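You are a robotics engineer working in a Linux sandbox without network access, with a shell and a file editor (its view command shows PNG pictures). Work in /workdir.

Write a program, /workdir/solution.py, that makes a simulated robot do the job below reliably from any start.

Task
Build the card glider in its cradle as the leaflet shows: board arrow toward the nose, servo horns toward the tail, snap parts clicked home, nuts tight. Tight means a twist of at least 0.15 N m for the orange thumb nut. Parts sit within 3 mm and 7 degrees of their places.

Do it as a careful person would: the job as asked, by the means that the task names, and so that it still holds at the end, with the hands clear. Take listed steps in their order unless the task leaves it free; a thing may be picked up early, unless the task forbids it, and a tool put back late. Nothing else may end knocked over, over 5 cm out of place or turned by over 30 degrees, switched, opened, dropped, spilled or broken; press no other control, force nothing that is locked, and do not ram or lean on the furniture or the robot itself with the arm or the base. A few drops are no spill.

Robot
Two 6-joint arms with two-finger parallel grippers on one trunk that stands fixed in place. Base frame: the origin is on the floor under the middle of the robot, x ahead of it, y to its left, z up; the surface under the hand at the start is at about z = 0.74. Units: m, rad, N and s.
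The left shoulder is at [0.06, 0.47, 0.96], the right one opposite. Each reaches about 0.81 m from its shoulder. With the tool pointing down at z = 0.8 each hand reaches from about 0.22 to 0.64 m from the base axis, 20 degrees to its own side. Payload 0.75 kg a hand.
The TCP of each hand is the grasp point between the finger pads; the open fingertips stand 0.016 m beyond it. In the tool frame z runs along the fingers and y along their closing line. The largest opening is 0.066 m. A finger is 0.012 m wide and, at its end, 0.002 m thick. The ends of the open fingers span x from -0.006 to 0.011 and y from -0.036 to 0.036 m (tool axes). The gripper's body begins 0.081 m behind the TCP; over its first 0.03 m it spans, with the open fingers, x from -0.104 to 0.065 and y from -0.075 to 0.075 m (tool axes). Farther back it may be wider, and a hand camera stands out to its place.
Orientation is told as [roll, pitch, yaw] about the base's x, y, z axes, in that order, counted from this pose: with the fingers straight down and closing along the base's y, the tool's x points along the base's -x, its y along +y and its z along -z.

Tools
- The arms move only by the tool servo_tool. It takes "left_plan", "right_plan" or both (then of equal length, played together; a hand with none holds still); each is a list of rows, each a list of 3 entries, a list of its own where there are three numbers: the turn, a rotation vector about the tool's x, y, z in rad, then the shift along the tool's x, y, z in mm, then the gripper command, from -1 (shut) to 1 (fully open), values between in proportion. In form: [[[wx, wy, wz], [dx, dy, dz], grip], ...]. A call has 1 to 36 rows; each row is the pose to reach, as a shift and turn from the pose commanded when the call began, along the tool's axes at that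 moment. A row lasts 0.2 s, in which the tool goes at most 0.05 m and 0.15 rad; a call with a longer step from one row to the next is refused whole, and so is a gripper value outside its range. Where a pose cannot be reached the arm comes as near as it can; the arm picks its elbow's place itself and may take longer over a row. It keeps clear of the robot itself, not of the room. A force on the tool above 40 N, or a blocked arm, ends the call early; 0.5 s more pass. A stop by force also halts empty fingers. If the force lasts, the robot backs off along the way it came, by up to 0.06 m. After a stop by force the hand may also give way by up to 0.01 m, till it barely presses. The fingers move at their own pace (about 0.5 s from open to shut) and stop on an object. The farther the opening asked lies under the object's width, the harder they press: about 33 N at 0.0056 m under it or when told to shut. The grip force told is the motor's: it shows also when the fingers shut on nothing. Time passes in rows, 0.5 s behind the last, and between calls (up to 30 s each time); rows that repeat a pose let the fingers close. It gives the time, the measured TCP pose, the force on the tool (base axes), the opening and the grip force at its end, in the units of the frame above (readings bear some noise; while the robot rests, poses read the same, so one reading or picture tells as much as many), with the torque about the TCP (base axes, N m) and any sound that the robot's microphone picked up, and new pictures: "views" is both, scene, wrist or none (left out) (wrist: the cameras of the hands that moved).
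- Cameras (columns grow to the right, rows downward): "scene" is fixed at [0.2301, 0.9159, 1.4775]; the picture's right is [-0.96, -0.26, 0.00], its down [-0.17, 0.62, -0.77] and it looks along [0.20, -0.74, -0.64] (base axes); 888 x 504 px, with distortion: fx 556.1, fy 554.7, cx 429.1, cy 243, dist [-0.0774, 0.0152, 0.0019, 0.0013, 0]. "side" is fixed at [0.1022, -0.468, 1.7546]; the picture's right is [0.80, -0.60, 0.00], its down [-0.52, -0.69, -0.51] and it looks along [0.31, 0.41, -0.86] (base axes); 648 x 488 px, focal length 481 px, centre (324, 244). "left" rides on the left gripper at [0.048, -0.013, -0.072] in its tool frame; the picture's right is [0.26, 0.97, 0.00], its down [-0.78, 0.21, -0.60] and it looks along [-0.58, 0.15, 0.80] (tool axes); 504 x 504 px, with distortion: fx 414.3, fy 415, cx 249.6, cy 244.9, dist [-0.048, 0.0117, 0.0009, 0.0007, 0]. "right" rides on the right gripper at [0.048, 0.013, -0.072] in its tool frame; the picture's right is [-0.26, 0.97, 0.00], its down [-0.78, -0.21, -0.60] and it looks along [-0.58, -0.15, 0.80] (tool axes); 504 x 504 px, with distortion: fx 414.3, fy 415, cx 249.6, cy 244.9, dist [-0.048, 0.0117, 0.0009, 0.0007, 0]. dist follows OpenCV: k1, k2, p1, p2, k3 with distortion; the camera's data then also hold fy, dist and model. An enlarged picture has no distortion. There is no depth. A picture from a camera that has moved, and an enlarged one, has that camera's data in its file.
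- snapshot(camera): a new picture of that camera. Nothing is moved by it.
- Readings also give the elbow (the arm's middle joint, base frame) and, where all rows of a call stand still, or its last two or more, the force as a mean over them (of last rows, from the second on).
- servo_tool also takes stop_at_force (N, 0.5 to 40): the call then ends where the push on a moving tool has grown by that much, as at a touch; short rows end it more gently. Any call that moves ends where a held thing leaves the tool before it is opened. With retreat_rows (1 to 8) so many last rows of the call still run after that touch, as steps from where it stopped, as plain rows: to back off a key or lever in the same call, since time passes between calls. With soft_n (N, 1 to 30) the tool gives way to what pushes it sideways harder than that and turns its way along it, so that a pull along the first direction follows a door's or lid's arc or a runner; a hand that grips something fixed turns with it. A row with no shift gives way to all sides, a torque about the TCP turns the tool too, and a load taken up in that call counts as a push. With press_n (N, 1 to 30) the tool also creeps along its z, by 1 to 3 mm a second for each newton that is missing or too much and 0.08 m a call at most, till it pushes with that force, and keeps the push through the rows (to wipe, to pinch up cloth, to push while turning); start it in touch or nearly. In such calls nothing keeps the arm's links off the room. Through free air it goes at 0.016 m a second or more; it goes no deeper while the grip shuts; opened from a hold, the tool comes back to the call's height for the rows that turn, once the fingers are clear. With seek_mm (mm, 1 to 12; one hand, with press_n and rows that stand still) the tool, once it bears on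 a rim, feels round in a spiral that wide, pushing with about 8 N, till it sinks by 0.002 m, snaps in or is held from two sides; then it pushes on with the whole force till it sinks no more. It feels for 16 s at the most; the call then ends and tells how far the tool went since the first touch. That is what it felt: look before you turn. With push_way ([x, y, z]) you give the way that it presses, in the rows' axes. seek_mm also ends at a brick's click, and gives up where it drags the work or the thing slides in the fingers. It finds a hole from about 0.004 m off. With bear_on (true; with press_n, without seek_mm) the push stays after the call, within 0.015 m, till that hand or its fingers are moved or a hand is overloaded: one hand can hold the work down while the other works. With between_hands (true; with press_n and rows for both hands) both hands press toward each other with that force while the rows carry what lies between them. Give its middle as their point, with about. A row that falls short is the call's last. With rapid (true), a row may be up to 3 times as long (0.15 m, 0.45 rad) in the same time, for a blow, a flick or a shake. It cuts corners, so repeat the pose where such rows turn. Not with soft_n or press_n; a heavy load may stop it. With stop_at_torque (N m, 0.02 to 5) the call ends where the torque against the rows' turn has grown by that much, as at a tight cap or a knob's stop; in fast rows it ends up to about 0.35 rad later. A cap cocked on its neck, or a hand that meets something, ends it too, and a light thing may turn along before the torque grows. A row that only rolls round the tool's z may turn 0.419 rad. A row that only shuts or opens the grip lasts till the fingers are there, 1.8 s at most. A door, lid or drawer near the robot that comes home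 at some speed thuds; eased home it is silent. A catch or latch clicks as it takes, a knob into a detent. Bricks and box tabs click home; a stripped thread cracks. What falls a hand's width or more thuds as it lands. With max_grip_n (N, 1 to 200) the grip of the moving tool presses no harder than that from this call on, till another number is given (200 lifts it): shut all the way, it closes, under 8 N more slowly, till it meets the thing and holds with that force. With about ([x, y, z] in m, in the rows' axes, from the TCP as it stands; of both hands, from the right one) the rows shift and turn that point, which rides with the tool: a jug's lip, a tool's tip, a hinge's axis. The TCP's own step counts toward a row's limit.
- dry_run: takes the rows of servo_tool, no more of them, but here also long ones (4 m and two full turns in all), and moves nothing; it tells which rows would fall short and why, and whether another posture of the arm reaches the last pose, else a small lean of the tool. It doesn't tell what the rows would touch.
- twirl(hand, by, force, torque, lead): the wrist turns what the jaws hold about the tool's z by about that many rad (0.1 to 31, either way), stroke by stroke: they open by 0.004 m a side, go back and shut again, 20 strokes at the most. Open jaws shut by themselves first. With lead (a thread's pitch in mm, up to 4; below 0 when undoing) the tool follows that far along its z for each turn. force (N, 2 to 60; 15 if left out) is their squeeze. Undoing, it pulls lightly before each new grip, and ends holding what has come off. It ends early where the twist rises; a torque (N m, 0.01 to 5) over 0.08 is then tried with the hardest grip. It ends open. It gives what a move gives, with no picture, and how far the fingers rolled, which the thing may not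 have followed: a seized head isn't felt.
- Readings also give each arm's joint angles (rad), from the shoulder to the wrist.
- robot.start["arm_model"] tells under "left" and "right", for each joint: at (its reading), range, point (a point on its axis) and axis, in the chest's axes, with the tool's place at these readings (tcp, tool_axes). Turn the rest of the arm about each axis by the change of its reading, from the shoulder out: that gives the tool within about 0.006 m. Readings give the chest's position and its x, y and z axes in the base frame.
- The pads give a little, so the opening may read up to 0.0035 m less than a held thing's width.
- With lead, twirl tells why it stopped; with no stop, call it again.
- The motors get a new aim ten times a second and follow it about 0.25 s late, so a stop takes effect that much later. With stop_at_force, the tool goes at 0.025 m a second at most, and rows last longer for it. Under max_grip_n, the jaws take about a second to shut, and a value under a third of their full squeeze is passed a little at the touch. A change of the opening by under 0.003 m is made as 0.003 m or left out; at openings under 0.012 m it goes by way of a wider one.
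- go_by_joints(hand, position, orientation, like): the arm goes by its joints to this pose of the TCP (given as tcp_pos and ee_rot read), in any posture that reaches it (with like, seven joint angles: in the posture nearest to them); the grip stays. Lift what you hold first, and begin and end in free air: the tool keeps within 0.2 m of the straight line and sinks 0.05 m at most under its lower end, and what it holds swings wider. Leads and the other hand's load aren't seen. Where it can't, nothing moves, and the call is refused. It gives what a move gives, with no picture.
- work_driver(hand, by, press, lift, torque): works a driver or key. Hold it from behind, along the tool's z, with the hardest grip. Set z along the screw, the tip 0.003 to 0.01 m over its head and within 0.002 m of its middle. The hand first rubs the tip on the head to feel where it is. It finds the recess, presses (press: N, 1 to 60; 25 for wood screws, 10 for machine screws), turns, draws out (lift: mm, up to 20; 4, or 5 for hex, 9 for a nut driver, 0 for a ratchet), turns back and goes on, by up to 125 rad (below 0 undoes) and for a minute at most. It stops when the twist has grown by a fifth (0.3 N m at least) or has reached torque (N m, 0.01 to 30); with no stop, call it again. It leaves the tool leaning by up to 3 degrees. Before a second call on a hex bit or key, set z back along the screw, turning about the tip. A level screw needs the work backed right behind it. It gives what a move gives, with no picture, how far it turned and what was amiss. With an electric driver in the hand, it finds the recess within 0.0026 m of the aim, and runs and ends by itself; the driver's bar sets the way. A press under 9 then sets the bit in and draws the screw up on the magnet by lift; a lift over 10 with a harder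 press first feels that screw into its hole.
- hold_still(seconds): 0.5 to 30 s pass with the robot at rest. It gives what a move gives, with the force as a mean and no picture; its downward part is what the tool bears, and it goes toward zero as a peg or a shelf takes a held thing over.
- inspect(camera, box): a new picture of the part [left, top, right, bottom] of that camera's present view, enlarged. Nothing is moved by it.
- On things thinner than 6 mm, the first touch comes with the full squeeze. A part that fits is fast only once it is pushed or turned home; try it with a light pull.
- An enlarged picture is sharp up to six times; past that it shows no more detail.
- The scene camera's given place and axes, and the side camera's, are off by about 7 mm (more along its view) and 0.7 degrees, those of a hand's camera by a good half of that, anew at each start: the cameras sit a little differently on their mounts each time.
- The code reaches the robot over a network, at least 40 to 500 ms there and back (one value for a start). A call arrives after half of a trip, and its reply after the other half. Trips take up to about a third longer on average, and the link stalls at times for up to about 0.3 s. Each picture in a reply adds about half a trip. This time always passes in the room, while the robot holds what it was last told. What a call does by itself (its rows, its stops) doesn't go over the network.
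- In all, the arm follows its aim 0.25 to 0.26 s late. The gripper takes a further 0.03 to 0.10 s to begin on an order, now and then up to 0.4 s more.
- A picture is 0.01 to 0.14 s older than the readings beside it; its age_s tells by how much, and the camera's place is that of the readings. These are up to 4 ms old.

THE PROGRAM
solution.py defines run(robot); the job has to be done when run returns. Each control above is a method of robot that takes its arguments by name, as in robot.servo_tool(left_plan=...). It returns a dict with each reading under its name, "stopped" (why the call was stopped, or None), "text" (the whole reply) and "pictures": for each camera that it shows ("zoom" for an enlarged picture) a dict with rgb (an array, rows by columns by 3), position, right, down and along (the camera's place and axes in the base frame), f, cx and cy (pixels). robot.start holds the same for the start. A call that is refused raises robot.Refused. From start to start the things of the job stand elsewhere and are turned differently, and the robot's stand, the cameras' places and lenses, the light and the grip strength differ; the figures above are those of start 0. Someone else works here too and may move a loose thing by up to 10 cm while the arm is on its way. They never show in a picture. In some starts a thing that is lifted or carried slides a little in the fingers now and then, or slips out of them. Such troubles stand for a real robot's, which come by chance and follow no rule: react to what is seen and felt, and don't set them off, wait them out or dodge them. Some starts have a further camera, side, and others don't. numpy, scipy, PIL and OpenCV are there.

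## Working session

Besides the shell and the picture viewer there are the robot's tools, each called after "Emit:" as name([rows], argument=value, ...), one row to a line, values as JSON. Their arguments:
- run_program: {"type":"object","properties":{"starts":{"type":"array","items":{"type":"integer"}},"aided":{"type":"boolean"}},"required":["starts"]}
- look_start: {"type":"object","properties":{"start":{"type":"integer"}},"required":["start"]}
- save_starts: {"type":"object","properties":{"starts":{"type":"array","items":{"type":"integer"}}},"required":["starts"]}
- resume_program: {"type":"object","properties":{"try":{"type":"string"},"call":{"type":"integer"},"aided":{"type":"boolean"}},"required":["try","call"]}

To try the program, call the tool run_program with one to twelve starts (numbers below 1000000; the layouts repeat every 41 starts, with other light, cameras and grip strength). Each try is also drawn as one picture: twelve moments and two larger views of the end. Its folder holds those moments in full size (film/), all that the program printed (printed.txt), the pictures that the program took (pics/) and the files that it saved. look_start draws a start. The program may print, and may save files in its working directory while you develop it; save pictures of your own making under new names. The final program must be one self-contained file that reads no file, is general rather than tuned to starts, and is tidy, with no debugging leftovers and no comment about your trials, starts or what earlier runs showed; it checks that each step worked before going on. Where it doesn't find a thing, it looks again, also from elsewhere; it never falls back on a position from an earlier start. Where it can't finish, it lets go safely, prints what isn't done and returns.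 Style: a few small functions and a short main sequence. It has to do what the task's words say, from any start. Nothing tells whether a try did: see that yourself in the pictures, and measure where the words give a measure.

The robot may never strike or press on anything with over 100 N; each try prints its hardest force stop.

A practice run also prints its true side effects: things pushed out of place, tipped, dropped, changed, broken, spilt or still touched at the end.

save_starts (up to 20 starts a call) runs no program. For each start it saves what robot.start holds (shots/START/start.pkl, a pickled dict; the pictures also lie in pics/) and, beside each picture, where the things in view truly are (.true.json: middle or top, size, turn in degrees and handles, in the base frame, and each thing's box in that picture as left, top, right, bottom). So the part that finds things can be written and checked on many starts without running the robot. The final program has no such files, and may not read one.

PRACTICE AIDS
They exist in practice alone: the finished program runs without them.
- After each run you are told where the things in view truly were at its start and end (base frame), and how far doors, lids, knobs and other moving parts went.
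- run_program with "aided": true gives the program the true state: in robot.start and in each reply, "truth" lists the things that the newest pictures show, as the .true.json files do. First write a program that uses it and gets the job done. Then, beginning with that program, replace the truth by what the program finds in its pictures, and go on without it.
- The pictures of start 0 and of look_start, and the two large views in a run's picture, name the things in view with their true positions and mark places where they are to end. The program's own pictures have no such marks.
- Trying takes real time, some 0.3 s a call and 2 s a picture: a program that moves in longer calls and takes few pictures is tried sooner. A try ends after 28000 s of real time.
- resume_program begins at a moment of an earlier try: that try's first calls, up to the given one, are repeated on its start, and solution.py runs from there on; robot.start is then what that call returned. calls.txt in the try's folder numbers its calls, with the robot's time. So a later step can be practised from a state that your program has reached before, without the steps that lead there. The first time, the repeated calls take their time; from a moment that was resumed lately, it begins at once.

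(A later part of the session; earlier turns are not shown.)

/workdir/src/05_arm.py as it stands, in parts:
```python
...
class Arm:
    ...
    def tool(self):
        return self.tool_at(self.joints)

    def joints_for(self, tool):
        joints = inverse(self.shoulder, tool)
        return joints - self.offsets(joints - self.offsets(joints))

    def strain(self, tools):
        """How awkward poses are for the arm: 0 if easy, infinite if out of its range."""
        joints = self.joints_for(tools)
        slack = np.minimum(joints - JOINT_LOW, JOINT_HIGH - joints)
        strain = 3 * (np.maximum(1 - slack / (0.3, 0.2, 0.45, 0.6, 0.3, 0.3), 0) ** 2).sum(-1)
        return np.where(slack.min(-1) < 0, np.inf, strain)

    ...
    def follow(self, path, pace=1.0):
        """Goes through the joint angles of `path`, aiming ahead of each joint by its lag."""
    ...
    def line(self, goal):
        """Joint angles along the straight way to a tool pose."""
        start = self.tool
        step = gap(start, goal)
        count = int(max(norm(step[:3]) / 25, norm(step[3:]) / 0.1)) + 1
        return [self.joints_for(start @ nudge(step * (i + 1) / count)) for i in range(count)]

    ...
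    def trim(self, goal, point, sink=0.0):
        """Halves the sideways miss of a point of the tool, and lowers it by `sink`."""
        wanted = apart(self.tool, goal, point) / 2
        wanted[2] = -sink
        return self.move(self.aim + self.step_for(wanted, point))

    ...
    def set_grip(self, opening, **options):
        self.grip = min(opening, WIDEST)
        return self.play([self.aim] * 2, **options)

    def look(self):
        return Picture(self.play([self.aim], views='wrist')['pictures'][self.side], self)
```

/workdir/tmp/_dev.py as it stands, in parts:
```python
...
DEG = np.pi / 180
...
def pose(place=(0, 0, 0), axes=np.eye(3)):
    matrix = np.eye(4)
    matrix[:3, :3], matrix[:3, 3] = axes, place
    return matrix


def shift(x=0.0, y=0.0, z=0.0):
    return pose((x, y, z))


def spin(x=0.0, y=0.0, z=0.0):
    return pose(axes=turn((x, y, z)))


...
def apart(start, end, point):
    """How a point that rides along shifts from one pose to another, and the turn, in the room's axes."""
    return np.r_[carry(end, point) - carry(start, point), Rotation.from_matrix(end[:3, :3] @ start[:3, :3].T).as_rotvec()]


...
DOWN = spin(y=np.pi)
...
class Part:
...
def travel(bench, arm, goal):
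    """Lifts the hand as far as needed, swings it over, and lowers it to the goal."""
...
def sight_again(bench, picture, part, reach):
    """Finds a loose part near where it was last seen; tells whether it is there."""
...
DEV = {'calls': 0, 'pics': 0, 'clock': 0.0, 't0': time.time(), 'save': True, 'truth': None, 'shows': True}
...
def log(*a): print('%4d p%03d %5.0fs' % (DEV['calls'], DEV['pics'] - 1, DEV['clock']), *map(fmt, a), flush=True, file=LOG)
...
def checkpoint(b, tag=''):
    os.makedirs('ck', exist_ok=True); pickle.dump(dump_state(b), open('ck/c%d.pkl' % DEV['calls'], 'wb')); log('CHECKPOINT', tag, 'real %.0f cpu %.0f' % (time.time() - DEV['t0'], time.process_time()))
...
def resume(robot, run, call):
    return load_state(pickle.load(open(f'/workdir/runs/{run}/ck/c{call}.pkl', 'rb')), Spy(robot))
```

```bash
cd /workdir && cat src/09_work.py; cat dev/m_c.py dev/hooks.py dev/env.py dev/build.py; cat dev/py; cat tmp/t9.py
```

```text
# ---------------------------------------------------------------- taking and fitting parts

# The leaflet's order: what goes where, in the frame of the fuselage or of the boom.
STEPS = [
    ('board', 'fuselage', (-4, 0, 33)), ('receiver', 'fuselage', (-54, 0, 24.5)), ('battery', 'fuselage', (48, 0, 24.5)),
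    ('boom', 'fuselage', (-170.5, 0, 29)), ('servo', 'fuselage', (-45, 57, 32.2)), ('servo', 'fuselage', (-45, -57, 32.2)),
    ('servo', 'boom', (33.5, 0, 3)), ('servo', 'boom', (-10.5, 0, 3)),
    ('tailplane', 'boom', (-59.5, 0, 22)), ('fin', 'boom', (-59.5, 0, 32)),
    ('left wing', 'fuselage', (18, 58, 43)), ('right wing', 'fuselage', (18, -58, 43)),
    ('nut', 'fuselage', (33, 58, 53)), ('nut', 'fuselage', (33, -58, 53)),
    ('hatch', 'fuselage', (0, 0, 48)), ('nose', 'fuselage', (115, 0, 29))]
# For each kind: how far above its seat it meets it, at which x of its own, and whether it snaps in.
JOINS = {
    'board': (7.3, 0, True), 'receiver': (6.5, 0, False), 'battery': (6.5, 0, False), 'boom': (14.3, 69.5, True),
    'servo': (19, 0, True), 'tailplane': (22, 0, True), 'fin': (12, 0, True), 'left wing': (22.3, 15, True),
    'right wing': (22.3, 15, True), 'nut': (12.3, 0, False), 'hatch': (5, 0, True), 'nose': (14.3, -14, True)}


def sight_again(bench, picture, part, reach):
    """Finds a loose part near where it was last seen; tells whether it is there."""
    others = bench.around(picture, but=part)
    clear = picture.clear & ~picture.covered(others[1:], 2)
    guesses = [part.where @ spin(z=yaw * DEG) for yaw in ((0, 7, -7) if reach > 5 else (0,))]
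    found = best_part(picture, part.kind, guesses, others, clear, reach)
    log('again', part.kind, found.score, gap(part.where, found.where))  #D
    show(picture, [(part.shape, found.where)], others, part.kind)  #D
    if found.score > 0.5:
        part.where = found.where
    return found.score > 0.5


def sight_held(bench, picture):
    """Measures how the held part sits in the fingers; it may have slid in them."""
    arm, others = picture.arm, bench.around(picture, but=picture.arm.held)
    frame = inv(arm.in_hand) @ TIP
    firm, slid = (Fit(picture, arm.held.shape, picture.tool @ arm.in_hand, doubt(mm, degrees, frame), others, spans)
                  for mm, degrees, spans in [((1, 0.7, 1), 0.7, (16, 8, 4)), ((4, 0.7, 4), (1, 6, 1), (40, 16, 8, 4))])
    fit = slid if slid.score > firm.score + 0.05 else firm
    log('held', arm.held.kind, firm.score, slid.score, fit.count, gap(frame, inv(fit.where) @ picture.tool @ TIP))  #D
    show(picture, [(arm.held.shape, fit.where)], others, 'held')  #D
    arm.in_hand = inv(picture.tool) @ fit.where
    return fit.score


def take(bench, part, station):
    """Picks a part up from the table."""
    arm, grasp = station.arm, station.grasp
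    twin = inv(part.where) @ station.where
    arm.set_grip(WIDEST)
    travel(bench, arm, station.above)
    if not sight_again(bench, arm.look(), part, 20):
        raise Trouble(f'the {part.kind} is not where it was')
    arm.grip = station.opening
    arm.follow(arm.line(part.where @ twin @ grasp.tool @ shift(z=-28)), 0.5)
    sight_again(bench, arm.look(), part, 4)
    goal = part.where @ twin @ grasp.tool
    for back in (14, 0):
        arm.follow(arm.line(goal @ shift(z=-back)), 0.3)
        for _ in range(3):
            if norm(apart(goal @ shift(z=-back), arm.tool, TIP[:3, 3])[:2]) > 1.0:
                arm.trim(goal @ shift(z=-back), TIP[:3, 3])
    log('at grasp', gap(goal, arm.tool))  #D
    off = gap(goal, arm.tool)
    arm.set_grip(0)
    log('shut', arm.opening, grasp.width)  #D
    if abs(arm.opening + 1 - grasp.width) > 2.5:
        let_go(arm, station.opening)
        raise Trouble(f'the fingers missed the {part.kind}')
    arm.held, arm.held_width, arm.in_hand = part, arm.opening, inv(grasp.tool @ nudge(off * (1, 0, 1, 0, 1, 0)))
    bench.loose.remove(part)
    arm.follow(arm.line(shift(z=35) @ arm.tool), 0.4)
    sight_held(bench, arm.look())


def let_go(arm, opening):
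    arm.held = None
    arm.set_grip(opening)
    arm.follow(arm.line(shift(z=45) @ arm.tool), 0.4)


def set_down(bench, station):
    """Stands the held part on the table."""
    arm, part = station.arm, station.arm.held
    travel(bench, arm, shift(z=30) @ station.where @ inv(arm.in_hand))
    sight_held(bench, arm.look())
    arm.follow(arm.line(shift(z=5) @ station.where @ inv(arm.in_hand)), 0.4)
    for _ in range(8):
        height = arm.tool[2, 3]
        arm.press(TIP[:3, 3], 4)
        log('   down', apart(station.where, arm.tool @ arm.in_hand, (0, 0, 0)), DEV['last'][arm.side + '_force'])  #D
        if height - arm.tool[2, 3] < 0.6:
            break
    arm.relax()
    part.where = pose(apart(station.where, arm.tool @ arm.in_hand, part.shape.middle)[:3] * (1, 1, 0)) @ station.where
    bench.loose.append(part)
    let_go(arm, station.opening)


def base_pose(bench, base):
    return bench.cradle @ next((part.where for part in bench.fitted if part.kind == base), np.eye(4))


def sight_base(bench, picture, base):
    """The pose of the fuselage or the boom as this picture has it."""
    cradle = sight_cradle(bench, picture)
    cradle = bench.cradle if cradle is None else cradle
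    if base == 'fuselage':
        return cradle
    boom = next(part for part in bench.fitted if part.kind == 'boom')
    others = bench.around(picture, but=boom)
    fit = Fit(picture, boom.shape, cradle @ boom.where, doubt(1.5, 0.7), others, (20, 8, 4))
    log('boom', fit.score, fit.count, gap(cradle @ boom.where, fit.where))  #D
    show(picture, [(boom.shape, fit.where)], others, 'boom')  #D
    return fit.where


def sight_seat(bench, arm, base, seat):
    """The tool's pose for the seated part, from one picture of both the part and its seat."""
    picture = arm.look()
    target = sight_base(bench, picture, base) @ seat
    sight_held(bench, picture)
    log('OFF', gap(target, picture.tool @ arm.in_hand))  #D
    return target @ inv(arm.in_hand)


def enter(arm, goal, point, entry, depth):
    """Lowers the part and feels about until it has sunk into its seat, to below `depth`."""
    lead, touches = -1, 0
    for _ in range(36):
        off = apart(goal, arm.tool, point)
        log('   enter', off, 'lead %.0f' % (1000 * (arm.aim - arm.joints)[1]), DEV['last'][arm.side + '_force'])  #D
        if off[2] < depth or touches > 12:
            break
        if off[2] > entry + 1.5:
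            lead = max(lead, (arm.aim - arm.joints)[1])
        bearing = (arm.aim - arm.joints)[1] > max(lead, 0.003) + 0.005
        steady = norm(off[:2]) < max(0.8, (off[2] - entry - 1) / 2)
        touches += bearing
        if bearing and touches % 3 == 0:
            log('   wiggle')  #D
            arm.wiggle(0.001 * touches + 0.002)
        else:
            arm.trim(goal, point, 0 if bearing or not steady and off[2] > entry + 1 else np.clip((off[2] - entry) / 2, 1.5, 4))
    return off[2] < depth


def push_home(arm, goal, point, snaps):
    """Pushes the entered part down, harder and harder until it snaps in; tells whether it is home."""
    for _ in range(6):
        height = apart(goal, arm.tool, point)[2]
        if height < 1.5 or (arm.aim - arm.joints)[1] > 0.014:
            break
        arm.trim(goal, point, min(height, 5))
        log('   slide', apart(goal, arm.tool, point), 'lead %.0f' % (1000 * (arm.aim - arm.joints)[1]), DEV['last'][arm.side + '_force'])  #D
    for force in (5, 10, 15, 20, 25, 30) if snaps else (5, 8):
        if arm.snapped or arm.press(point, force)['stopped']:
            break
        log('   push', force, apart(goal, arm.tool, point), DEV['last'][arm.side + '_force'])  #D
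    arm.relax()
    log('HOME', arm.held.kind, arm.snapped, force, apart(goal, arm.tool, point))  #D
    return apart(goal, arm.tool, point)[2] < 2


def fit_part(bench, station, base):
    """Brings the held part to its seat and puts it in."""
    arm, part = station.arm, station.arm.held
    (entry, mate, snaps), seat = JOINS[part.kind], inv(base_pose(bench, base)) @ station.where
    travel(bench, arm, shift(z=entry + 25) @ station.where @ inv(arm.in_hand))
    goal = sight_seat(bench, arm, base, seat)
    for _ in range(3):
        arm.follow(arm.line(shift(z=entry + 8) @ goal), 0.4)
        goal, arm.snapped = sight_seat(bench, arm, base, seat), False
        point = carry(arm.in_hand, (mate, 0, 0))
        checkpoint(bench, 'lined up')  #D
        if part.kind == 'nut':  #D
            return nut_experiment(bench, station, seat, goal, point)  #D
        if enter(arm, goal, point, entry, entry - 2.5) and push_home(arm, goal, point, snaps):
            sight_seat(bench, arm, base, seat)
            let_go(arm, station.opening)
            part.where = inv(bench.cradle) @ base_pose(bench, base) @ seat
            bench.fitted.append(part)
            final_look(bench, arm, part, base, seat)  #D
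            return
        sight_seat(bench, arm, base, seat)  #D
    raise Trouble(f'the {part.kind} does not go into its seat')


def choose(bench, kind, seat):
    """The loose part of a kind that is easiest to bring to the seat, and its stations."""
    parts = [part for part in bench.loose if part.kind == kind]
    plans = [(part, plan(bench, bench.things(but=part), part, twins(kind, seat), True)) for part in parts]
    if min((total_cost(stations) for _, stations in plans), default=0) > 2 * COST_OF_A_CARRY + 1:
        plans = [(part, plan_to_seat(bench, bench.things(but=part), part, seat)) for part in parts]
    if not any(stations for _, stations in plans):
        raise Trouble(f'no {kind} is within reach')
    return min(plans, key=lambda entry: total_cost(entry[1]))


def do_step(bench, kind, base, place):
    for _ in range(3):
        part, chain = choose(bench, kind, base_pose(bench, base) @ shift(*place))
        log('PLAN', kind, *['| %s w%d o%d c%.1f lean %.0f at %s' % (s.arm.side, s.grasp.width, s.opening, s.cost, np.arccos(-s.tool[2, 2]) / DEG, s.where[:2, 3].round()) for s in chain])  #D
        take(bench, part, chain[0])
        if len(chain) == 2:
            return fit_part(bench, chain[1], base)
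        set_down(bench, chain[1])
        checkpoint(bench, 'set down')  #D
import traceback
def final_look(b, arm, part, base, seat):
    arm.set_grip(WIDEST); pic = arm.look(); t = sight_base(b, pic, base) @ seat
    f = Fit(pic, part.shape, t, doubt(2, 2), b.around(pic, but=part), (24, 10, 5)); log('FINAL', part.kind, f.score, gap(t, f.where)); show(pic, [(part.shape, f.where)], b.around(pic, but=part), 'final')
def nut_experiment(b, station, seat, goal, point):
    arm = station.arm
    enter(arm, goal, point, 12.3, 5)
    for f in (4, 4, 8):
        arm.press(point, f); log('  nut press', f, apart(goal, arm.tool, point), DEV['last'][arm.side + '_force'])
    arm.relax()
    sight_seat(b, arm, 'fuselage', seat)
    checkpoint(b, 'nut on')
    raise SystemError('nut on')
def attempt(b, step):
    checkpoint(b, step[0])
    try: do_step(b, *step)
    except Trouble as t:
        log('TROUBLE', t); checkpoint(b, 'trouble')
        return not any(a.held for a in b.arms)
    return True
def run(robot):
    start = int(os.getcwd().split('start')[-1]); b = Bench(robot)
    try:
        for arm in b.arms: calibrate(b, arm); survey(b, arm)
        log('LOOSE', sorted(p.kind for p in b.loose))
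        order = [10, 11, 14, 15, 12] if start in (1, 2) else [10, 11, 14, 15, 13] if start in (6, 7) else range(3, 10)
        for i in order:
            if STEPS[i][1] == 'boom' and not any(p.kind == 'boom' for p in b.fitted): continue
            if not attempt(b, STEPS[i]): break
    except Exception: log(traceback.format_exc())
    checkpoint(b, 'end')

# ---- dev hooks
import pickle, time, copy, sys, os
from PIL import Image
np.set_printoptions(linewidth=220, suppress=True, precision=2)
DEV = {'calls': 0, 'pics': 0, 'clock': 0.0, 't0': time.time(), 'save': True, 'truth': None, 'shows': True}
def fmt(x):
    if isinstance(x, np.ndarray) and x.shape == (6,): return '[%.2f %.2f %.2f | %.2f %.2f %.2f]' % tuple(np.r_[x[:3], x[3:] / DEG])
    if isinstance(x, (float, np.floating)): return '%.2f' % x
    return str(x)
def log(*a): print('%4d p%03d %5.0fs' % (DEV['calls'], DEV['pics'] - 1, DEV['clock']), *map(fmt, a), flush=True, file=LOG)
LOG = open('log.txt', 'a') if '/runs/' in os.getcwd() else sys.stdout
def overlay(picture, scene, others, k=2):
    im = cv2.resize(picture.rgb, None, fx=k, fy=k, interpolation=cv2.INTER_CUBIC)
    for i, (sh, w) in enumerate(scene):
        e = Edges(picture, sh, w, scene[:i] + scene[i + 1:] + [o for o in others if not any(o[0] is s[0] and norm(o[1][:3, 3] - s[1][:3, 3]) < 12 for s in scene)], 4)
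        for u in e.at: cv2.circle(im, tuple(int(x) for x in np.round(((u + 0.5) * k - 0.5) * 8)), 8, [(255, 0, 0), (255, 255, 0), (0, 255, 255), (255, 0, 255)][i % 4], -1, cv2.LINE_AA, 3)
    return Image.fromarray(im).rotate(180)
def show(picture, scene, others, tag):
    if DEV['shows']:
        os.makedirs('ov', exist_ok=True); overlay(picture, scene, others).save('ov/p%03d_%s.jpg' % (picture.number, tag.replace(' ', '_')), quality=85)
_pinit = Picture.__init__
def _pic(self, data, arm):
    _pinit(self, data, arm); self.rgb = np.asarray(data['rgb'], np.uint8); self.number = DEV['pics']; DEV['pics'] += 1
    if DEV['save']:
        os.makedirs('rec', exist_ok=True)
        d = dict(data); d['rgb'] = cv2.imencode('.png', self.rgb)[1]
        pickle.dump({'data': d, 'side': arm.side, 'state': dump_state(DEV['bench'])}, open('rec/p%03d.pkl' % self.number, 'wb'))
Picture.__init__ = _pic
class Spy:
    def __init__(s, robot): s.r = robot; s.start = robot.start; s.Refused = robot.Refused
    def __getattr__(s, name):
        def call(**kw):
            r = getattr(s.r, name)(**kw); DEV['calls'] += 1; DEV['clock'] = r.get('clock', DEV['clock']); DEV['last'] = r
            if r.get('truth'): DEV['truth'] = r['truth']
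            extra = [l for l in r['text'].split('\n') if l and not l.startswith(('clock', 'left_', 'right_', 'chest', 'pictures', 'truth')) and 'joints allow a turn' not in l]
            if extra or r.get('stopped'): log('   >>', name, r.get('stopped'), ' / '.join(l for l in extra if l != r.get('stopped'))[:400])
            return r
        return call
def dump_part(p): return None if p is None else {k: v for k, v in p.__dict__.items() if k != 'shape'}
def load_part(d):
    if d is None: return None
    p = Part.__new__(Part); p.__dict__.update(d); p.shape = SHAPES[p.kind]; return p
def dump_state(b):
    return copy.deepcopy({'cal': b.calibration.__dict__, 'loose': [dump_part(p) for p in b.loose], 'fitted': [dump_part(p) for p in b.fitted],
            'rest': {k: v for k, v in b.__dict__.items() if k not in ('robot', 'calibration', 'arms', 'loose', 'fitted')},
            'arms': [{k: (dump_part(v) if k == 'held' else v) for k, v in a.__dict__.items() if k not in ('robot', 'calibration')} for a in b.arms],
            'dev': {k: DEV[k] for k in ('calls', 'pics', 'truth')}})
def load_state(d, robot=None):
    d = copy.deepcopy(d); b = Bench.__new__(Bench); b.robot = robot; b.calibration = Calibration(); b.calibration.__dict__.update(d['cal']); b.__dict__.update(d['rest'])
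    b.loose, b.fitted = [load_part(p) for p in d['loose']], [load_part(p) for p in d['fitted']]; b.arms = []
    for s in d['arms']:
        a = Arm.__new__(Arm); a.__dict__.update(s); a.held = load_part(a.held); a.robot = robot; a.calibration = b.calibration; b.arms.append(a)
    DEV.update(d['dev']); DEV['bench'] = b
    return b
def checkpoint(b, tag=''):
    os.makedirs('ck', exist_ok=True); pickle.dump(dump_state(b), open('ck/c%d.pkl' % DEV['calls'], 'wb')); log('CHECKPOINT', tag, 'real %.0f cpu %.0f' % (time.time() - DEV['t0'], time.process_time()))
_binit = Bench.__init__
def _bench(self, robot):
    _binit(self, Spy(robot)); DEV['bench'] = self; DEV['truth'] = robot.start.get('truth')
Bench.__init__ = _bench
def load_pic(f):
    d = pickle.load(open(f, 'rb')); b = load_state(d['state']); d['data']['rgb'] = cv2.imdecode(d['data']['rgb'], 1); DEV['save'] = False
    return b, Picture(d['data'], b.arms[d['side'] == 'right'])
NAMES = {'glider control board': 'board', 'glider receiver': 'receiver', 'glider battery': 'battery', 'glider tail boom': 'boom', 'glider servo': 'servo', 'card tailplane': 'tailplane', 'card tail fin': 'fin', 'left card wing': 'left wing', 'right card wing': 'right wing', 'orange thumb nut': 'nut', 'clear glider hatch': 'hatch', 'glider nose': 'nose'}
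def truth_error(p, truth):
    ts = [t for t in truth if NAMES.get(t['name']) == p.kind]
    if not ts: return None
    t = min(ts, key=lambda t: norm(1000 * np.array(t['centre']) - p.middle)); m = 360 / SYMMETRY.get(p.kind, 1)
    return np.r_[p.middle - 1000 * np.array(t['centre']), (np.arctan2(p.where[1, 0], p.where[0, 0]) / DEG - t['yaw'] + m / 2) % m - m / 2, np.arccos(np.clip(p.where[2, 2], -1, 1)) / DEG - t['tilt']]

_play = Arm.play
TRACE = open('trace.pkl', 'ab') if '/runs/' in os.getcwd() else None
def _traced(self, aims, views='none', **options):
    before, was = self.joints, self.aim; r = _play(self, aims, views, **options)
    if TRACE: pickle.dump({'call': DEV['calls'], 'side': self.side, 'was': was, 'aims': np.array(aims), 'before': before, 'joints': self.joints, 'q': r[self.side + '_joint angles'], 'F': r[self.side + '_force'], 'T': r[self.side + '_ft_torque'], 'clock': r['clock'], 'opt': options, 'w': self.opening, 'tag': DEV.get('tag')}, TRACE); TRACE.flush()
    return r
Arm.play = _traced
def load_trace(run):
    out = []; f = open(f'/workdir/runs/{run}/trace.pkl', 'rb')
    while True:
        try: out.append(pickle.load(f))
        except EOFError: return out
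def resume(robot, run, call):
    return load_state(pickle.load(open(f'/workdir/runs/{run}/ck/c{call}.pkl', 'rb')), Spy(robot))
import sys,glob,os,json
for _k in ('OMP_NUM_THREADS','OPENBLAS_NUM_THREADS'): os.environ[_k]='1'
sys.path.insert(0,'/workdir/dev')
from build import source
from mont import mont
open('/workdir/tmp/_dev.py','w').write(source(True)+open('/workdir/dev/hooks.py').read())
exec(compile(open('/workdir/tmp/_dev.py').read(),'/workdir/tmp/_dev.py','exec'))
def truth_of(start): 
    out=[]
    for f in sorted(glob.glob(f'/workdir/shots/{start%41}/pics/*.true.json')):
        for t in json.load(open(f))['things']:
            if not any(t['name']==o['name'] and t['centre']==o['centre'] for o in out): out.append(t)
    return out
class Refused(Exception): pass
class Fake:
    """kinematic stand-in"""
    Refused=Refused
    def __init__(s,start=0):
        s.start=pickle.load(open(f'/workdir/shots/{start}/start.pkl','rb')); s.r=dict(s.start); s.r['text']=''; s.t=0
    def servo_tool(s,views='none',**kw):
        for h in ('left','right'):
            if h+'_plan' in kw:
                rows=kw[h+'_plan']; w,d,g=rows[-1]; s.t+=0.5+0.2*len(rows)
                prev=np.eye(4)
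                for w_,d_,_ in rows:
                    P=nudge(np.r_[d_,w_]); e=gap(prev,P); assert norm(e[:3])<=50 and norm(e[3:])<=0.15,e; prev=P
                P=pose(1000*np.array(s.r[h+'_tcp_pos']),Rotation.from_euler('xyz',s.r[h+'_ee_rot']).as_matrix())@DOWN@nudge(np.r_[d,w])@inv(DOWN)
                s.r=dict(s.r); s.r[h+'_tcp_pos']=P[:3,3]/1000; s.r[h+'_ee_rot']=Rotation.from_matrix(P[:3,:3]).as_euler('xyz'); s.r[h+'_gripper_width']=(g+1)*0.033; s.r['clock']=s.t
        return s.r
def truth_bench(st,sign=1):
    b=Bench(Fake(st)); c=pickle.load(open('/workdir/tmp/cradles.pkl','rb'))[st]; l=pickle.load(open('/workdir/tmp/leaflets.pkl','rb'))[st]
    if st==23: l=(c[0]+230,c[1]+20,0)
    b.calibration.state[:3]=c; b.cradle_found=True; b.leaflet=shift(l[0],l[1],740)@spin(z=l[2])
    for t in truth_of(st):
        k=NAMES.get(t['name'])
        if k and not any(p.kind==k and norm(p.middle[:2]-1000*np.array(t['centre'][:2]))<5 for p in b.loose):
            roll=t['tilt']*sign if t['tilt']>45 else 0
            b.loose.append(Part(k,lying(SHAPES[k],1000*np.array(t['centre']),t['yaw']*DEG,spin(x=roll*DEG))))
    return b
"""usage: build.py [devmain]  -> solution.py (final when no argument)"""
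import sys,glob,re
def source(dev):
    s=''.join(open(f).read() for f in sorted(glob.glob('/workdir/src/*.py')))
    if not dev: s=''.join(l for l in s.splitlines(True) if not l.rstrip().endswith('#D'))
    return s
if __name__=='__main__':
    dev=len(sys.argv)>1
    s=source(dev)
    if dev:
        s="import os\nfor _k in ('OMP_NUM_THREADS','OPENBLAS_NUM_THREADS'): os.environ[_k]='1'\n"+s+open('/workdir/dev/hooks.py').read()
        if sys.argv[1]!='-': s+=open(sys.argv[1]).read()
    open('/workdir/solution.py','w').write(s.rstrip()+'\n'); compile(s,'solution.py','exec'); print(len(s.splitlines()),'lines')
#!/bin/bash
ulimit -v 2500000
PYTHONPATH=$PYTHONPATH:/workdir/dev exec python "$@"
from env import *
DEV['shows']=False
def desc(s): return '| %s w%d o%d c%.1f k%.0f l%.0f'%(s.arm.side[0],s.grasp.width,s.opening,s.cost,s.grasp.cost,np.arccos(-s.tool[2,2])/DEG)
for st in range(int(sys.argv[1]),int(sys.argv[2])):
    b=truth_bench(st,1 if st%2 else -1); out=[]; t0=time.time()
    for kind,base,at in STEPS:
        seat=base_pose(b,base)@shift(*at); t=time.time()
        try: p,m=choose(b,kind,seat)
        except Trouble:
            ps=[p for p in b.loose if p.kind==kind]
            if not ps: out.append(f'{kind}: missing'); b.fitted.append(Part(kind,inv(b.cradle)@seat)); continue
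            p,m=ps[0],None
        if not m: out.append(f'{kind}: NONE {p.middle.round()}')
        elif max(s.cost for s in m)>8: out.append(f'{kind}: '+' '.join(map(desc,m)))
        elif len(m)>2: out.append(f'{kind}:r{len(m)//2-1}')
        b.loose.remove(p); p.where=inv(b.cradle)@seat; b.fitted.append(p)
    print(st,'%.0fs'%(time.time()-t0),'; '.join(out),flush=True)
```

View /workdir/start0/pics/000_scene.png

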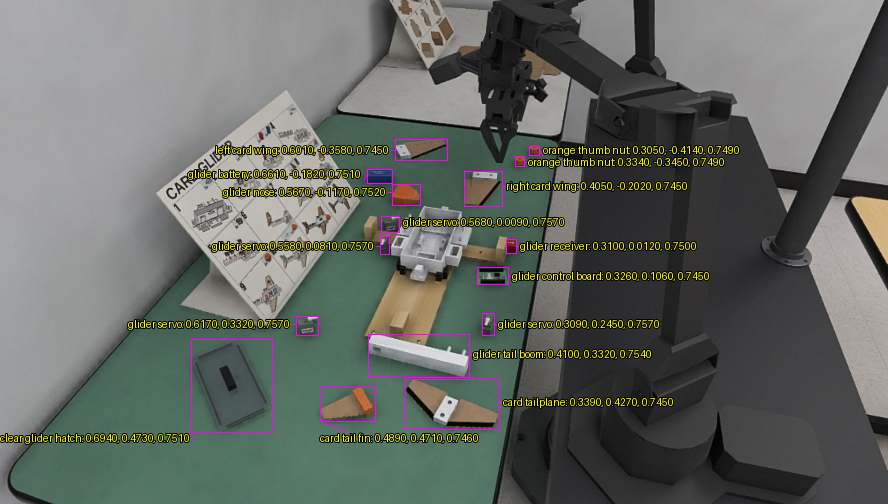

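```bash
cd /workdir && for s in 1 2 6 7; do echo == $s; grep -n "PLAN nut" runs/018_start$s/log.txt; tail -32 runs/018_start$s/log.txt | grep -v "^ \|Trace" | cut -c1-170 | tail -22; done; tail -3 runs/018_start6/calls.txt; cat dev/m_j3.py
```

```text
== 1
440: 246 p048   508s PLAN nut | right w24 o38 c0.2 lean 15 at [511. -84.] | right w24 o38 c0.3 lean 15 at [467. -19.]
SystemError: nut on

== 2
281: 219 p048   423s PLAN nut | right w24 o38 c0.0 lean 7 at [ 333. -353.] | right w24 o38 c0.0 lean 8 at [470. -74.]
SystemError: nut on

== 6
258: 177 p041   369s PLAN nut | right w24 o38 c0.0 lean 7 at [ 354. -105.] | right w24 o38 c0.0 lean 8 at [404. -22.]
SystemError: nut on

== 7
157: 135 p034   320s PLAN nut | left w24 o38 c0.1 lean 8 at [348. -18.] | left w24 o38 c0.0 lean 8 at [401.  20.]
SystemError: nut on

228 481.0 s servo_tool
229 482.3 s servo_tool
230 483.2 s servo_tool
def trim2(self, goal, point, sink, gain, tail=0, full=False, kick=0):
    slopes, step = self.slopes(point), np.zeros(6)
    if full:
        e = apart(self.tool, goal, point) * gain; e[2] = -sink; step = np.linalg.solve(slopes, e)
    else:
        step[1] = -sink / slopes[2, 1]
        weights, free = np.array([1, 1, 0, 30, 30, 50]), [0, 3, 4, 5]
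        rows = slopes[:, free] * weights[:, None]
        wanted = (gain * apart(self.tool, goal, point) - slopes @ step) * weights
        step[free] = np.linalg.solve(rows.T @ rows + np.diag(np.array([100, 5, 5, 5]) ** 2), rows.T @ wanted)
    self.play([self.aim + step] * (1 + tail))
def run(robot):
    b = Bench(robot); rng = np.random.default_rng(int(1e4 * abs(robot.start['left_tcp_pos'][0]))); P = np.array([3.6, 0, 25])
    for arm in b.arms:
        for i in range(2):
            while True:
                goal = shift(rng.uniform(400, 510), rng.uniform(-30, 150) * arm.sign, 850) @ spin(z=rng.integers(4) * np.pi / 2) @ spin(y=rng.uniform(-0.45, 0.45)) @ DOWN
                if arm.strain(goal) < 2: break
            for v in [dict(gain=0), dict(gain=0.35), dict(gain=0.65), dict(gain=0.35, full=True), dict(gain=0.5, tail=4)]:
                travel(b, arm, shift(*rng.normal(size=2) * 2, 30) @ goal)
                arm.follow(arm.line(shift(z=12) @ goal), 0.4); es = [apart(goal, arm.tool, P)]
                for k in range(12):
                    trim2(arm, goal, P, 1.2, **v); es.append(apart(goal, arm.tool, P))
                es = np.array(es); a = np.arctan2(*(goal[:3, 3] - arm.shoulder)[1::-1]); rt = es[:, :3] @ turn((0, 0, a))
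                log('V', v, arm.side, np.round(arm.joints[2], 2), 'first', rt[0, :2], 'rms', np.sqrt((rt[4:, :2] ** 2).mean(0)), 'std', rt[4:, :2].std(0), 'dz', np.diff(es[:, 2]).std())
                log('      r', np.round(rt[:, 0], 1).tolist(), 't', np.round(rt[:, 1], 1).tolist())
```

```bash
cd /workdir && for s in 1 6; do echo == $s; sed -n '/PLAN nut/,$p' runs/018_start$s/log.txt | cut -c1-170 | head -60; done; grep -h "nut on" runs/018_start{1,2,6,7}/log.txt; ls runs/018_start6/ov | tail
```

```text
== 1
 246 p048   508s PLAN nut | right w24 o38 c0.2 lean 15 at [511. -84.] | right w24 o38 c0.3 lean 15 at [467. -19.]
 247 p048   512s    >> servo_tool None stops so far: 1, the hardest at 40 N
 247 p048   512s swing right False 0 20.87
 248 p048   514s    >> servo_tool None stops so far: 1, the hardest at 40 N
 249 p048   515s    >> servo_tool None stops so far: 1, the hardest at 40 N
 249 p049   515s again nut 0.80 [-3.18 -6.14 1.23 | 0.04 0.03 0.56]
 250 p049   517s    >> servo_tool None stops so far: 1, the hardest at 40 N
 251 p049   518s    >> servo_tool None stops so far: 1, the hardest at 40 N
 251 p050   518s again nut 0.80 [0.23 -0.08 -0.55 | 0.15 -0.11 1.68]
 252 p050   520s    >> servo_tool None stops so far: 1, the hardest at 40 N
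 253 p050   522s    >> servo_tool None stops so far: 1, the hardest at 40 N
 253 p050   522s at grasp [1.00 0.39 -3.62 | 0.03 0.59 -0.12]
 254 p050   523s    >> servo_tool None stops so far: 1, the hardest at 40 N
 254 p050   523s shut 21.30 24
 255 p050   525s    >> servo_tool None stops so far: 1, the hardest at 40 N
 256 p050   526s    >> servo_tool None stops so far: 1, the hardest at 40 N
 256 p051   526s held nut 0.72 0.73 110 [1.29 0.09 -0.77 | 0.07 0.11 -0.11]
 256 p051   526s swing right False 35 21.99
 257 p051   529s    >> servo_tool None stops so far: 1, the hardest at 40 N
 258 p051   530s    >> servo_tool None stops so far: 1, the hardest at 40 N
 258 p052   530s cradle right 0.62 234 [-0.46 0.19 0.10 | 0.05 -0.01 -0.12] prior 1.80
 258 p052   530s held nut 0.56 0.55 108 [0.22 0.06 -0.32 | -0.02 0.19 -0.11]
 258 p052   530s OFF [3.63 1.36 43.76 | -0.45 -0.87 0.15]
 259 p052   532s    >> servo_tool None stops so far: 1, the hardest at 40 N
 260 p052   533s    >> servo_tool None stops so far: 1, the hardest at 40 N
 260 p053   533s cradle right 0.55 206 [-0.27 0.26 -0.37 | 0.20 0.02 -0.26] prior 1.78
 260 p053   533s held nut 0.57 0.57 104 [0.01 0.02 0.03 | 0.09 0.01 -0.07]
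 260 p053   533s OFF [0.64 0.63 22.94 | -0.03 -0.45 0.13]
 260 p053   533s CHECKPOINT lined up real 718 cpu 95
 260 p053   533s    enter [-0.44 0.80 22.94 | 0.41 -0.19 0.13] lead 15 [4.1, 2.5, 5.1]
 261 p053   536s    >> servo_tool None stops so far: 1, the hardest at 40 N
 261 p053   536s    enter [-1.05 -0.97 16.23 | -0.10 0.31 -0.18] lead 10 [-1.7, -0.9, 2.6]
 262 p053   537s    >> servo_tool None stops so far: 1, the hardest at 40 N
 262 p053   537s    enter [-0.68 -0.73 16.04 | -0.02 0.17 -0.21] lead 14 [-0.7, -1.4, 2.8]
 263 p053   539s    >> servo_tool None stops so far: 1, the hardest at 40 N
 263 p053   539s    enter [-0.72 -0.82 14.34 | 0.01 0.27 -0.24] lead 14 [-3.0, -3.0, 4.0]
 264 p053   540s    >> servo_tool None stops so far: 1, the hardest at 40 N
 264 p053   540s    enter [0.42 0.91 14.42 | 0.43 -0.14 0.43] lead 14 [3.1, 2.4, 3.6]
 265 p053   542s    >> servo_tool None stops so far: 1, the hardest at 40 N
 265 p053   542s    enter [0.18 0.56 13.90 | 0.35 -0.00 0.17] lead 13 [2.3, 2.8, 2.9]
 266 p053   543s    >> servo_tool None stops so far: 1, the hardest at 40 N
 266 p053   543s    enter [0.06 0.31 12.98 | 0.24 0.03 0.17] lead 14 [5.1, 4.8, 4.1]
 267 p053   545s    >> servo_tool None stops so far: 1, the hardest at 40 N
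 267 p053   545s    enter [0.12 -1.36 10.93 | -0.07 0.01 -0.15] lead 16 [-10.5, -11.1, 0.7]
 268 p053   546s    >> servo_tool None stops so far: 1, the hardest at 40 N
 268 p053   546s    enter [-0.10 -1.02 9.71 | -0.18 0.04 -0.21] lead 15 [-10.0, -9.8, 2.3]
 269 p053   548s    >> servo_tool None stops so far: 1, the hardest at 40 N
 269 p053   548s    enter [0.11 -0.56 7.68 | -0.26 0.18 -0.17] lead 10 [-6.6, -7.5, 1.9]
 270 p053   550s    >> servo_tool None stops so far: 1, the hardest at 40 N
 270 p053   550s    enter [0.31 -0.36 7.38 | -0.26 0.18 -0.17] lead 11 [-12.2, -12.2, 3.2]
 271 p053   551s    >> servo_tool None stops so far: 1, the hardest at 40 N
 271 p053   551s    enter [0.60 -0.07 7.34 | 0.09 0.13 0.35] lead 15 [-0.9, -1.8, 6.4]
 272 p053   553s    >> servo_tool None stops so far: 1, the hardest at 40 N
 272 p053   553s    enter [0.96 0.20 7.26 | 0.25 0.08 0.07] lead 18 [-2.6, -2.5, 7.2]
 273 p053   554s    >> servo_tool None stops so far: 1, the hardest at 40 N
 273 p053   554s    enter [1.20 0.55 7.18 | 0.36 0.05 -0.16] lead 21 [1.1, 0.3, 9.1]
 274 p053   556s    >> servo_tool None stops so far: 1, the hardest at 40 N
 274 p053   556s    enter [1.30 0.74 7.08 | 0.36 0.05 -0.22] lead 20 [-5.8, -5.8, 7.3]
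 275 p053   558s    >> servo_tool None stops so far: 1, the hardest at 40 N
 275 p053   558s    enter [1.30 0.74 7.08 | 0.36 0.05 -0.22] lead 22 [2.6, 2.0, 9.0]
== 6
 177 p041   369s PLAN nut | right w24 o38 c0.0 lean 7 at [ 354. -105.] | right w24 o38 c0.0 lean 8 at [404. -22.]
 178 p041   373s    >> servo_tool None stops so far: 1, the hardest at 40 N
 178 p041   373s swing right False 0 26.49
 179 p041   377s    >> servo_tool None stops so far: 1, the hardest at 40 N
 180 p041   378s    >> servo_tool None stops so far: 1, the hardest at 40 N
 181 p041   379s    >> servo_tool None stops so far: 1, the hardest at 40 N
 181 p042   379s again nut 0.78 [-0.15 0.26 2.30 | 0.17 -0.36 -1.55]
 182 p042   382s    >> servo_tool None stops so far: 1, the hardest at 40 N
 183 p042   383s    >> servo_tool None stops so far: 1, the hardest at 40 N
 183 p043   383s again nut 0.79 [-0.06 0.19 -0.61 | -0.32 0.40 -1.02]
 184 p043   385s    >> servo_tool None stops so far: 1, the hardest at 40 N
 185 p043   387s    >> servo_tool None stops so far: 1, the hardest at 40 N
 186 p043   388s    >> servo_tool None stops so far: 1, the hardest at 40 N
 187 p043   390s    >> servo_tool None stops so far: 1, the hardest at 40 N
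 188 p043   391s    >> servo_tool None stops so far: 1, the hardest at 40 N
 188 p043   391s at grasp [1.20 0.17 -1.89 | -0.01 -0.33 -0.12]
 189 p043   393s    >> servo_tool None stops so far: 1, the hardest at 40 N
 189 p043   393s shut 22.90 24
 190 p043   394s    >> servo_tool None stops so far: 1, the hardest at 40 N
 191 p043   395s    >> servo_tool None stops so far: 1, the hardest at 40 N
 191 p044   395s held nut 0.70 0.70 150 [0.02 -0.21 -0.18 | 0.18 -0.29 0.13]
 191 p044   395s swing right False 35 25.00
 192 p044   400s    >> servo_tool None stops so far: 1, the hardest at 40 N
 193 p044   402s    >> servo_tool None stops so far: 1, the hardest at 40 N
 194 p044   403s    >> servo_tool None stops so far: 1, the hardest at 40 N
 194 p045   403s cradle right 0.73 466 [-0.42 0.31 0.53 | -0.00 0.27 -0.10] prior 1.79
 194 p045   403s held nut 0.72 0.72 150 [0.03 -0.01 0.01 | 0.10 -0.08 0.10]
 194 p045   403s OFF [-1.51 1.13 42.79 | 0.87 0.68 0.06]
 195 p045   406s    >> servo_tool None stops so far: 1, the hardest at 40 N
 196 p045   406s    >> servo_tool None stops so far: 1, the hardest at 40 N
 196 p046   406s cradle right 0.72 369 [-0.67 -0.06 0.37 | -0.12 0.15 0.00] prior 1.78
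 196 p046   406s held nut 0.70 0.70 150 [0.01 -0.02 -0.00 | 0.11 -0.12 0.11]
 196 p046   406s OFF [1.86 -0.97 19.87 | 0.21 0.22 -0.05]
 196 p046   406s CHECKPOINT lined up real 569 cpu 83
 196 p046   406s    enter [-0.93 -1.91 19.86 | 0.22 -0.21 -0.05] lead 12 [-9.7, -10.5, 0.4]
 197 p046   409s    >> servo_tool None stops so far: 1, the hardest at 40 N
 197 p046   409s    enter [0.14 -2.17 16.18 | 0.33 -0.10 -0.04] lead 12 [-4.9, -5.9, 3.0]
 198 p046   410s    >> servo_tool None stops so far: 1, the hardest at 40 N
 198 p046   410s    enter [0.24 -2.17 15.98 | 0.33 -0.10 -0.04] lead 11 [-4.3, -5.9, 2.0]
 199 p046   412s    >> servo_tool None stops so far: 1, the hardest at 40 N
 199 p046   412s    enter [1.18 -0.51 15.14 | 0.74 -0.32 -0.14] lead 10 [3.7, 4.5, 3.8]
 200 p046   414s    >> servo_tool None stops so far: 1, the hardest at 40 N
 200 p046   414s    enter [0.33 -1.56 12.93 | 0.62 -0.21 -0.13] lead 10 [-0.2, -0.5, 1.2]
 201 p046   415s    >> servo_tool None stops so far: 1, the hardest at 40 N
 201 p046   415s    enter [0.33 -1.46 12.93 | 0.62 -0.21 -0.13] lead 12 [-8.6, -9.3, 1.3]
 202 p046   417s    >> servo_tool None stops so far: 1, the hardest at 40 N
 202 p046   417s    enter [0.22 -0.76 12.53 | 0.62 -0.21 -0.13] lead 12 [-7.1, -8.3, 2.2]
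 203 p046   418s    >> servo_tool None stops so far: 1, the hardest at 40 N
 203 p046   418s    enter [0.13 -0.47 11.13 | 0.62 -0.21 -0.13] lead 12 [-7.8, -9.0, 3.2]
 204 p046   420s    >> servo_tool None stops so far: 1, the hardest at 40 N
 204 p046   420s    enter [0.64 0.33 10.76 | 0.85 -0.43 -0.11] lead 16 [-3.5, -5.8, 2.7]
 205 p046   421s    >> servo_tool None stops so far: 1, the hardest at 40 N
 205 p046   421s    enter [0.90 1.10 10.59 | 1.03 -0.54 -0.07] lead 18 [0.3, 0.6, 4.7]
 206 p046   423s    >> servo_tool None stops so far: 1, the hardest at 40 N
 206 p046   423s    enter [-0.77 0.32 7.83 | 0.61 -0.05 0.11] lead 11 [-10.5, -13.3, 0.1]
 207 p046   424s    >> servo_tool None stops so far: 1, the hardest at 40 N
 207 p046   424s    enter [-0.17 -0.13 7.01 | 0.50 -0.05 0.11] lead 11 [-9.5, -11.8, 1.8]
 208 p046   426s    >> servo_tool None stops so far: 1, the hardest at 40 N
 208 p046   426s    enter [-0.18 0.07 6.91 | 0.50 -0.05 0.23] lead 13 [-8.5, -11.4, 4.8]
 209 p046   427s    >> servo_tool None stops so far: 1, the hardest at 40 N
 295 p054   612s CHECKPOINT nut on real 805 cpu 96
    raise SystemError('nut on')
SystemError: nut on
 267 p054   521s CHECKPOINT nut on real 711 cpu 110
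    raise SystemError('nut on')
SystemError: nut on
 230 p047   483s CHECKPOINT nut on real 644 cpu 84
    raise SystemError('nut on')
SystemError: nut on
 185 p040   433s CHECKPOINT nut on real 576 cpu 81
    raise SystemError('nut on')
SystemError: nut on
p041_final.jpg
p042_nut.jpg
p043_nut.jpg
p044_held.jpg
p045_cradle.jpg
p045_held.jpg
p046_cradle.jpg
p046_held.jpg
p047_cradle.jpg
p047_held.jpg
```

```bash
cd /workdir && cat > dev/m_n.py <<'EOF'
import traceback
def nut_truth(arm):
    r = arm.robot.snapshot(camera=arm.side); ts = [t for t in r.get('truth', []) if 'nut' in t['name']]
    t = min(ts, key=lambda t: norm(1000 * np.array(t['centre']) - arm.tool[:3, 3])); return t
def stroke_plan(arm, nut):
    best = (-np.inf,)
    heads = np.arange(-360, 361, 10) * DEG
    for lean, flip in itertools.product(np.array([0, 8, 15, 22, 30, 38]) * DEG, (0, np.pi)):
        grasp = shift(z=12) @ spin(y=lean) @ spin(z=flip) @ DOWN @ shift(z=-10)
        tools = np.array([nut @ spin(z=-h) @ grasp for h in heads]); price = arm.strain(tools); roll = arm.joints_for(tools)[:, 5]
        for first in range(36):
            last = first
            while last - first < 18 and price[last + 1] < 2.2 and price[first] < 2.2 and abs(roll[last + 1] - roll[last]) < 1: last += 1
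            value = min(last - first, 18 - 9 * (lean > 0)) - lean / DEG / 6 - price[first:last + 1].max() / 2 - 0.01 * abs(roll[first] + roll[last])
            if last > first + 3 and value > best[0]: best = (value, lean, tools[first:last + 1])
    return best
def run(robot):
    start = int(os.getcwd().split('start')[-1].split('_')[0])
    b = resume(robot, f'018_start{start}', {1: 295, 2: 267, 6: 230, 7: 185}[start])
    try:
        arm = next(a for a in b.arms if a.held)
        for a in b.arms: a.snapped, a.lift, a.held_width = False, 0, 0
        nut = pose((arm.tool @ arm.in_hand)[:3, 3]); log('nut', nut[:3, 3], nut_truth(arm))
        arm.held = None; arm.set_grip(36); log('released', nut_truth(arm))
        _, lean, tools = stroke_plan(arm, nut); log('stroke', lean / DEG, len(tools), arm.joints_for(tools[0]), arm.joints_for(tools[-1]))
        arm.follow(arm.line(shift(z=30) @ arm.tool), 0.4)
        travel(b, arm, shift(z=25) @ tools[0]); pic = arm.look()
        part = Part('nut', nut); b.loose.append(part); sight_again(b, pic, part, 4); b.loose.remove(part)
        tools = pose(part.where[:3, 3] - nut[:3, 3]) @ tools; P = np.array([0, 0, 10.])
        arm.follow(arm.line(tools[0]), 0.3)
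        for i in range(14):
            for _ in range(3):
                off = apart(tools[0], arm.tool, P)
                if norm(off[:2]) > 0.8: arm.trim(tools[0], P)
            arm.set_grip(0, max_grip_n=12); log('shut', off, arm.opening, apart(tools[0], arm.tool, P))
            arm.follow(list(arm.joints_for(tools[1:])), 1.0)
            t = nut_truth(arm)
            log('TURNED', i, apart(tools[-1], arm.tool, P), 'lag %.0f' % (1000 * (arm.aim - arm.joints)[5]), DEV['last'][arm.side + '_force'], DEV['last'][arm.side + '_ft_torque'], t['centre'], t['yaw'], t.get('tilt'), [(x['centre'], x.get('tilt')) for x in DEV['last']['truth'] if 'fuselage' in x['name']])
            arm.set_grip(36)
            arm.follow(list(arm.joints_for(tools[-2::-1])), 1.0)
        log(DEV['last']['text'], nut_truth(arm))
    except Exception: log(traceback.format_exc())
    checkpoint(b, 'end')
EOF
python dev/build.py dev/m_n.py; ls runs | tail -12
```

```text
1496 lines
015_start3
015_start5
016_start3
017_start3
018_start1
018_start2
018_start3
018_start4
018_start5
018_start6
018_start7
018_start8
```

Emit:
resume_program(try="018_start2", call=267, aided=true)

```text
start 2: the program ran to its end; ended at 541 s after 12 calls; force stops 0; side effects: gl nut right is still touched; picture: runs/019_start2/film.png
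truly, at the start (base frame, m): glider battery middle [0.398, -0.39, 0.751], turned 166.0 degrees; glider receiver middle [0.485, 0.13, 0.75], turned -141.0 degrees; card tailplane middle [0.336, 0.382, 0.745], turned 167.0 degrees; glider servo middle [0.234, 0.334, 0.757], turned 17.0 degrees; glider servo middle [0.541, 0.207, 0.757], turned 13.0 degrees; glider servo middle [0.278, 0.189, 0.757], turned -92.0 degrees; glider servo middle [0.287, 0.031, 0.757], turned 70.0 degrees; left card wing middle [0.585, -0.255, 0.745], turned -84.0 degrees; right card wing middle [0.308, -0.22, 0.745], turned -42.0 degrees; glider control board middle [0.585, 0.073, 0.745], turned 81.0 degrees; glider tail boom middle [0.412, 0.35, 0.762], turned -90.0 degrees; card tail fin middle [0.334, 0.132, 0.75], turned 161.0 degrees; glider nose middle [0.499, -0.373, 0.752], turned -55.0 degrees; clear glider hatch middle [0.619, 0.437, 0.751], turned -138.0 degrees; orange thumb nut middle [0.272, -0.105, 0.749], turned -3.0 degrees; orange thumb nut middle [0.332, -0.352, 0.749], turned 28.0 degrees
truly, at the end (base frame, m): glider battery middle [0.398, -0.39, 0.751], turned 166.0 degrees; glider receiver middle [0.485, 0.13, 0.75], turned -141.0 degrees; card tailplane middle [0.336, 0.382, 0.745], turned 167.0 degrees; glider servo middle [0.234, 0.334, 0.757], turned 17.0 degrees; glider servo middle [0.541, 0.207, 0.757], turned 13.0 degrees; glider servo middle [0.278, 0.189, 0.757], turned -92.0 degrees; glider servo middle [0.287, 0.031, 0.757], turned 70.0 degrees; left card wing middle [0.524, -0.053, 0.789], turned -90.0 degrees; right card wing middle [0.298, -0.055, 0.789], turned -90.0 degrees; glider control board middle [0.585, 0.073, 0.745], turned 81.0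 degrees; glider tail boom middle [0.412, 0.35, 0.762], turned -90.0 degrees; card tail fin middle [0.334, 0.132, 0.75], turned 161.0 degrees; glider nose middle [0.411, -0.155, 0.782], turned -90.0 degrees; clear glider hatch middle [0.41, -0.04, 0.8], turned 90.0 degrees; orange thumb nut middle [0.272, -0.105, 0.749], turned -3.0 degrees; orange thumb nut middle [0.472, -0.07, 0.817], turned 31.0 degrees
```

```bash
cd /workdir && cat runs/019_start2/log.txt | cut -c1-330
```

```text
 268 p054     0s    >> snapshot None taken
 268 p054     0s nut [471.26 -74.57 799.54] {'name': 'orange thumb nut', 'centre': [0.469, -0.073, 0.809], 'size': [0.024, 0.024, 0.018], 'yaw': -148.0, 'tilt': 3, 'foot_top_z': [0.799, 0.819]}
 270 p054   523s    >> snapshot None taken
 270 p054   523s released {'name': 'orange thumb nut', 'centre': [0.468, -0.073, 0.809], 'size': [0.024, 0.024, 0.018], 'yaw': -149.0, 'tilt': 0, 'foot_top_z': [0.8, 0.818]}
 270 p054   523s stroke 0.00 19 [0.77 0.94 0.86 | 0.30 76.80 -92.26] [0.77 0.94 0.86 | 0.30 76.80 87.74]
 271 p054   524s swing right False 0 23.55
 273 p055   527s again nut 0.00 [-471.26 74.57 -799.54 | 0.00 0.00 0.00]
 275 p055   532s shut [0.29 -0.32 -0.85 | -0.09 0.03 0.08] 21.60 [-0.52 -0.75 -2.84 | -0.26 0.10 -0.04]
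 279 p055   541s    >> snapshot None taken
 279 p055   541s Traceback (most recent call last):
  File "solution.py", line 1491, in run
    log('TURNED', i, apart(tools[-1], arm.tool, P), 'lag %.0f' % (1000 * (arm.aim - arm.joints)[5]), DEV['last'][arm.side + '_force'], DEV['last'][arm.side + '_ft_torque'], t['centre'], t['yaw'], t.get('tilt'), [(x['centre'], x.get('tilt')) for x in DEV['last']['truth'] if 'fuselage' in x['name']])
                                                                                                     ~~~~~~~~~~~^^^^^^^^^^^^^^^^^^^^^
KeyError: 'right_force'

 279 p055   541s CHECKPOINT end real 485 cpu 4
```

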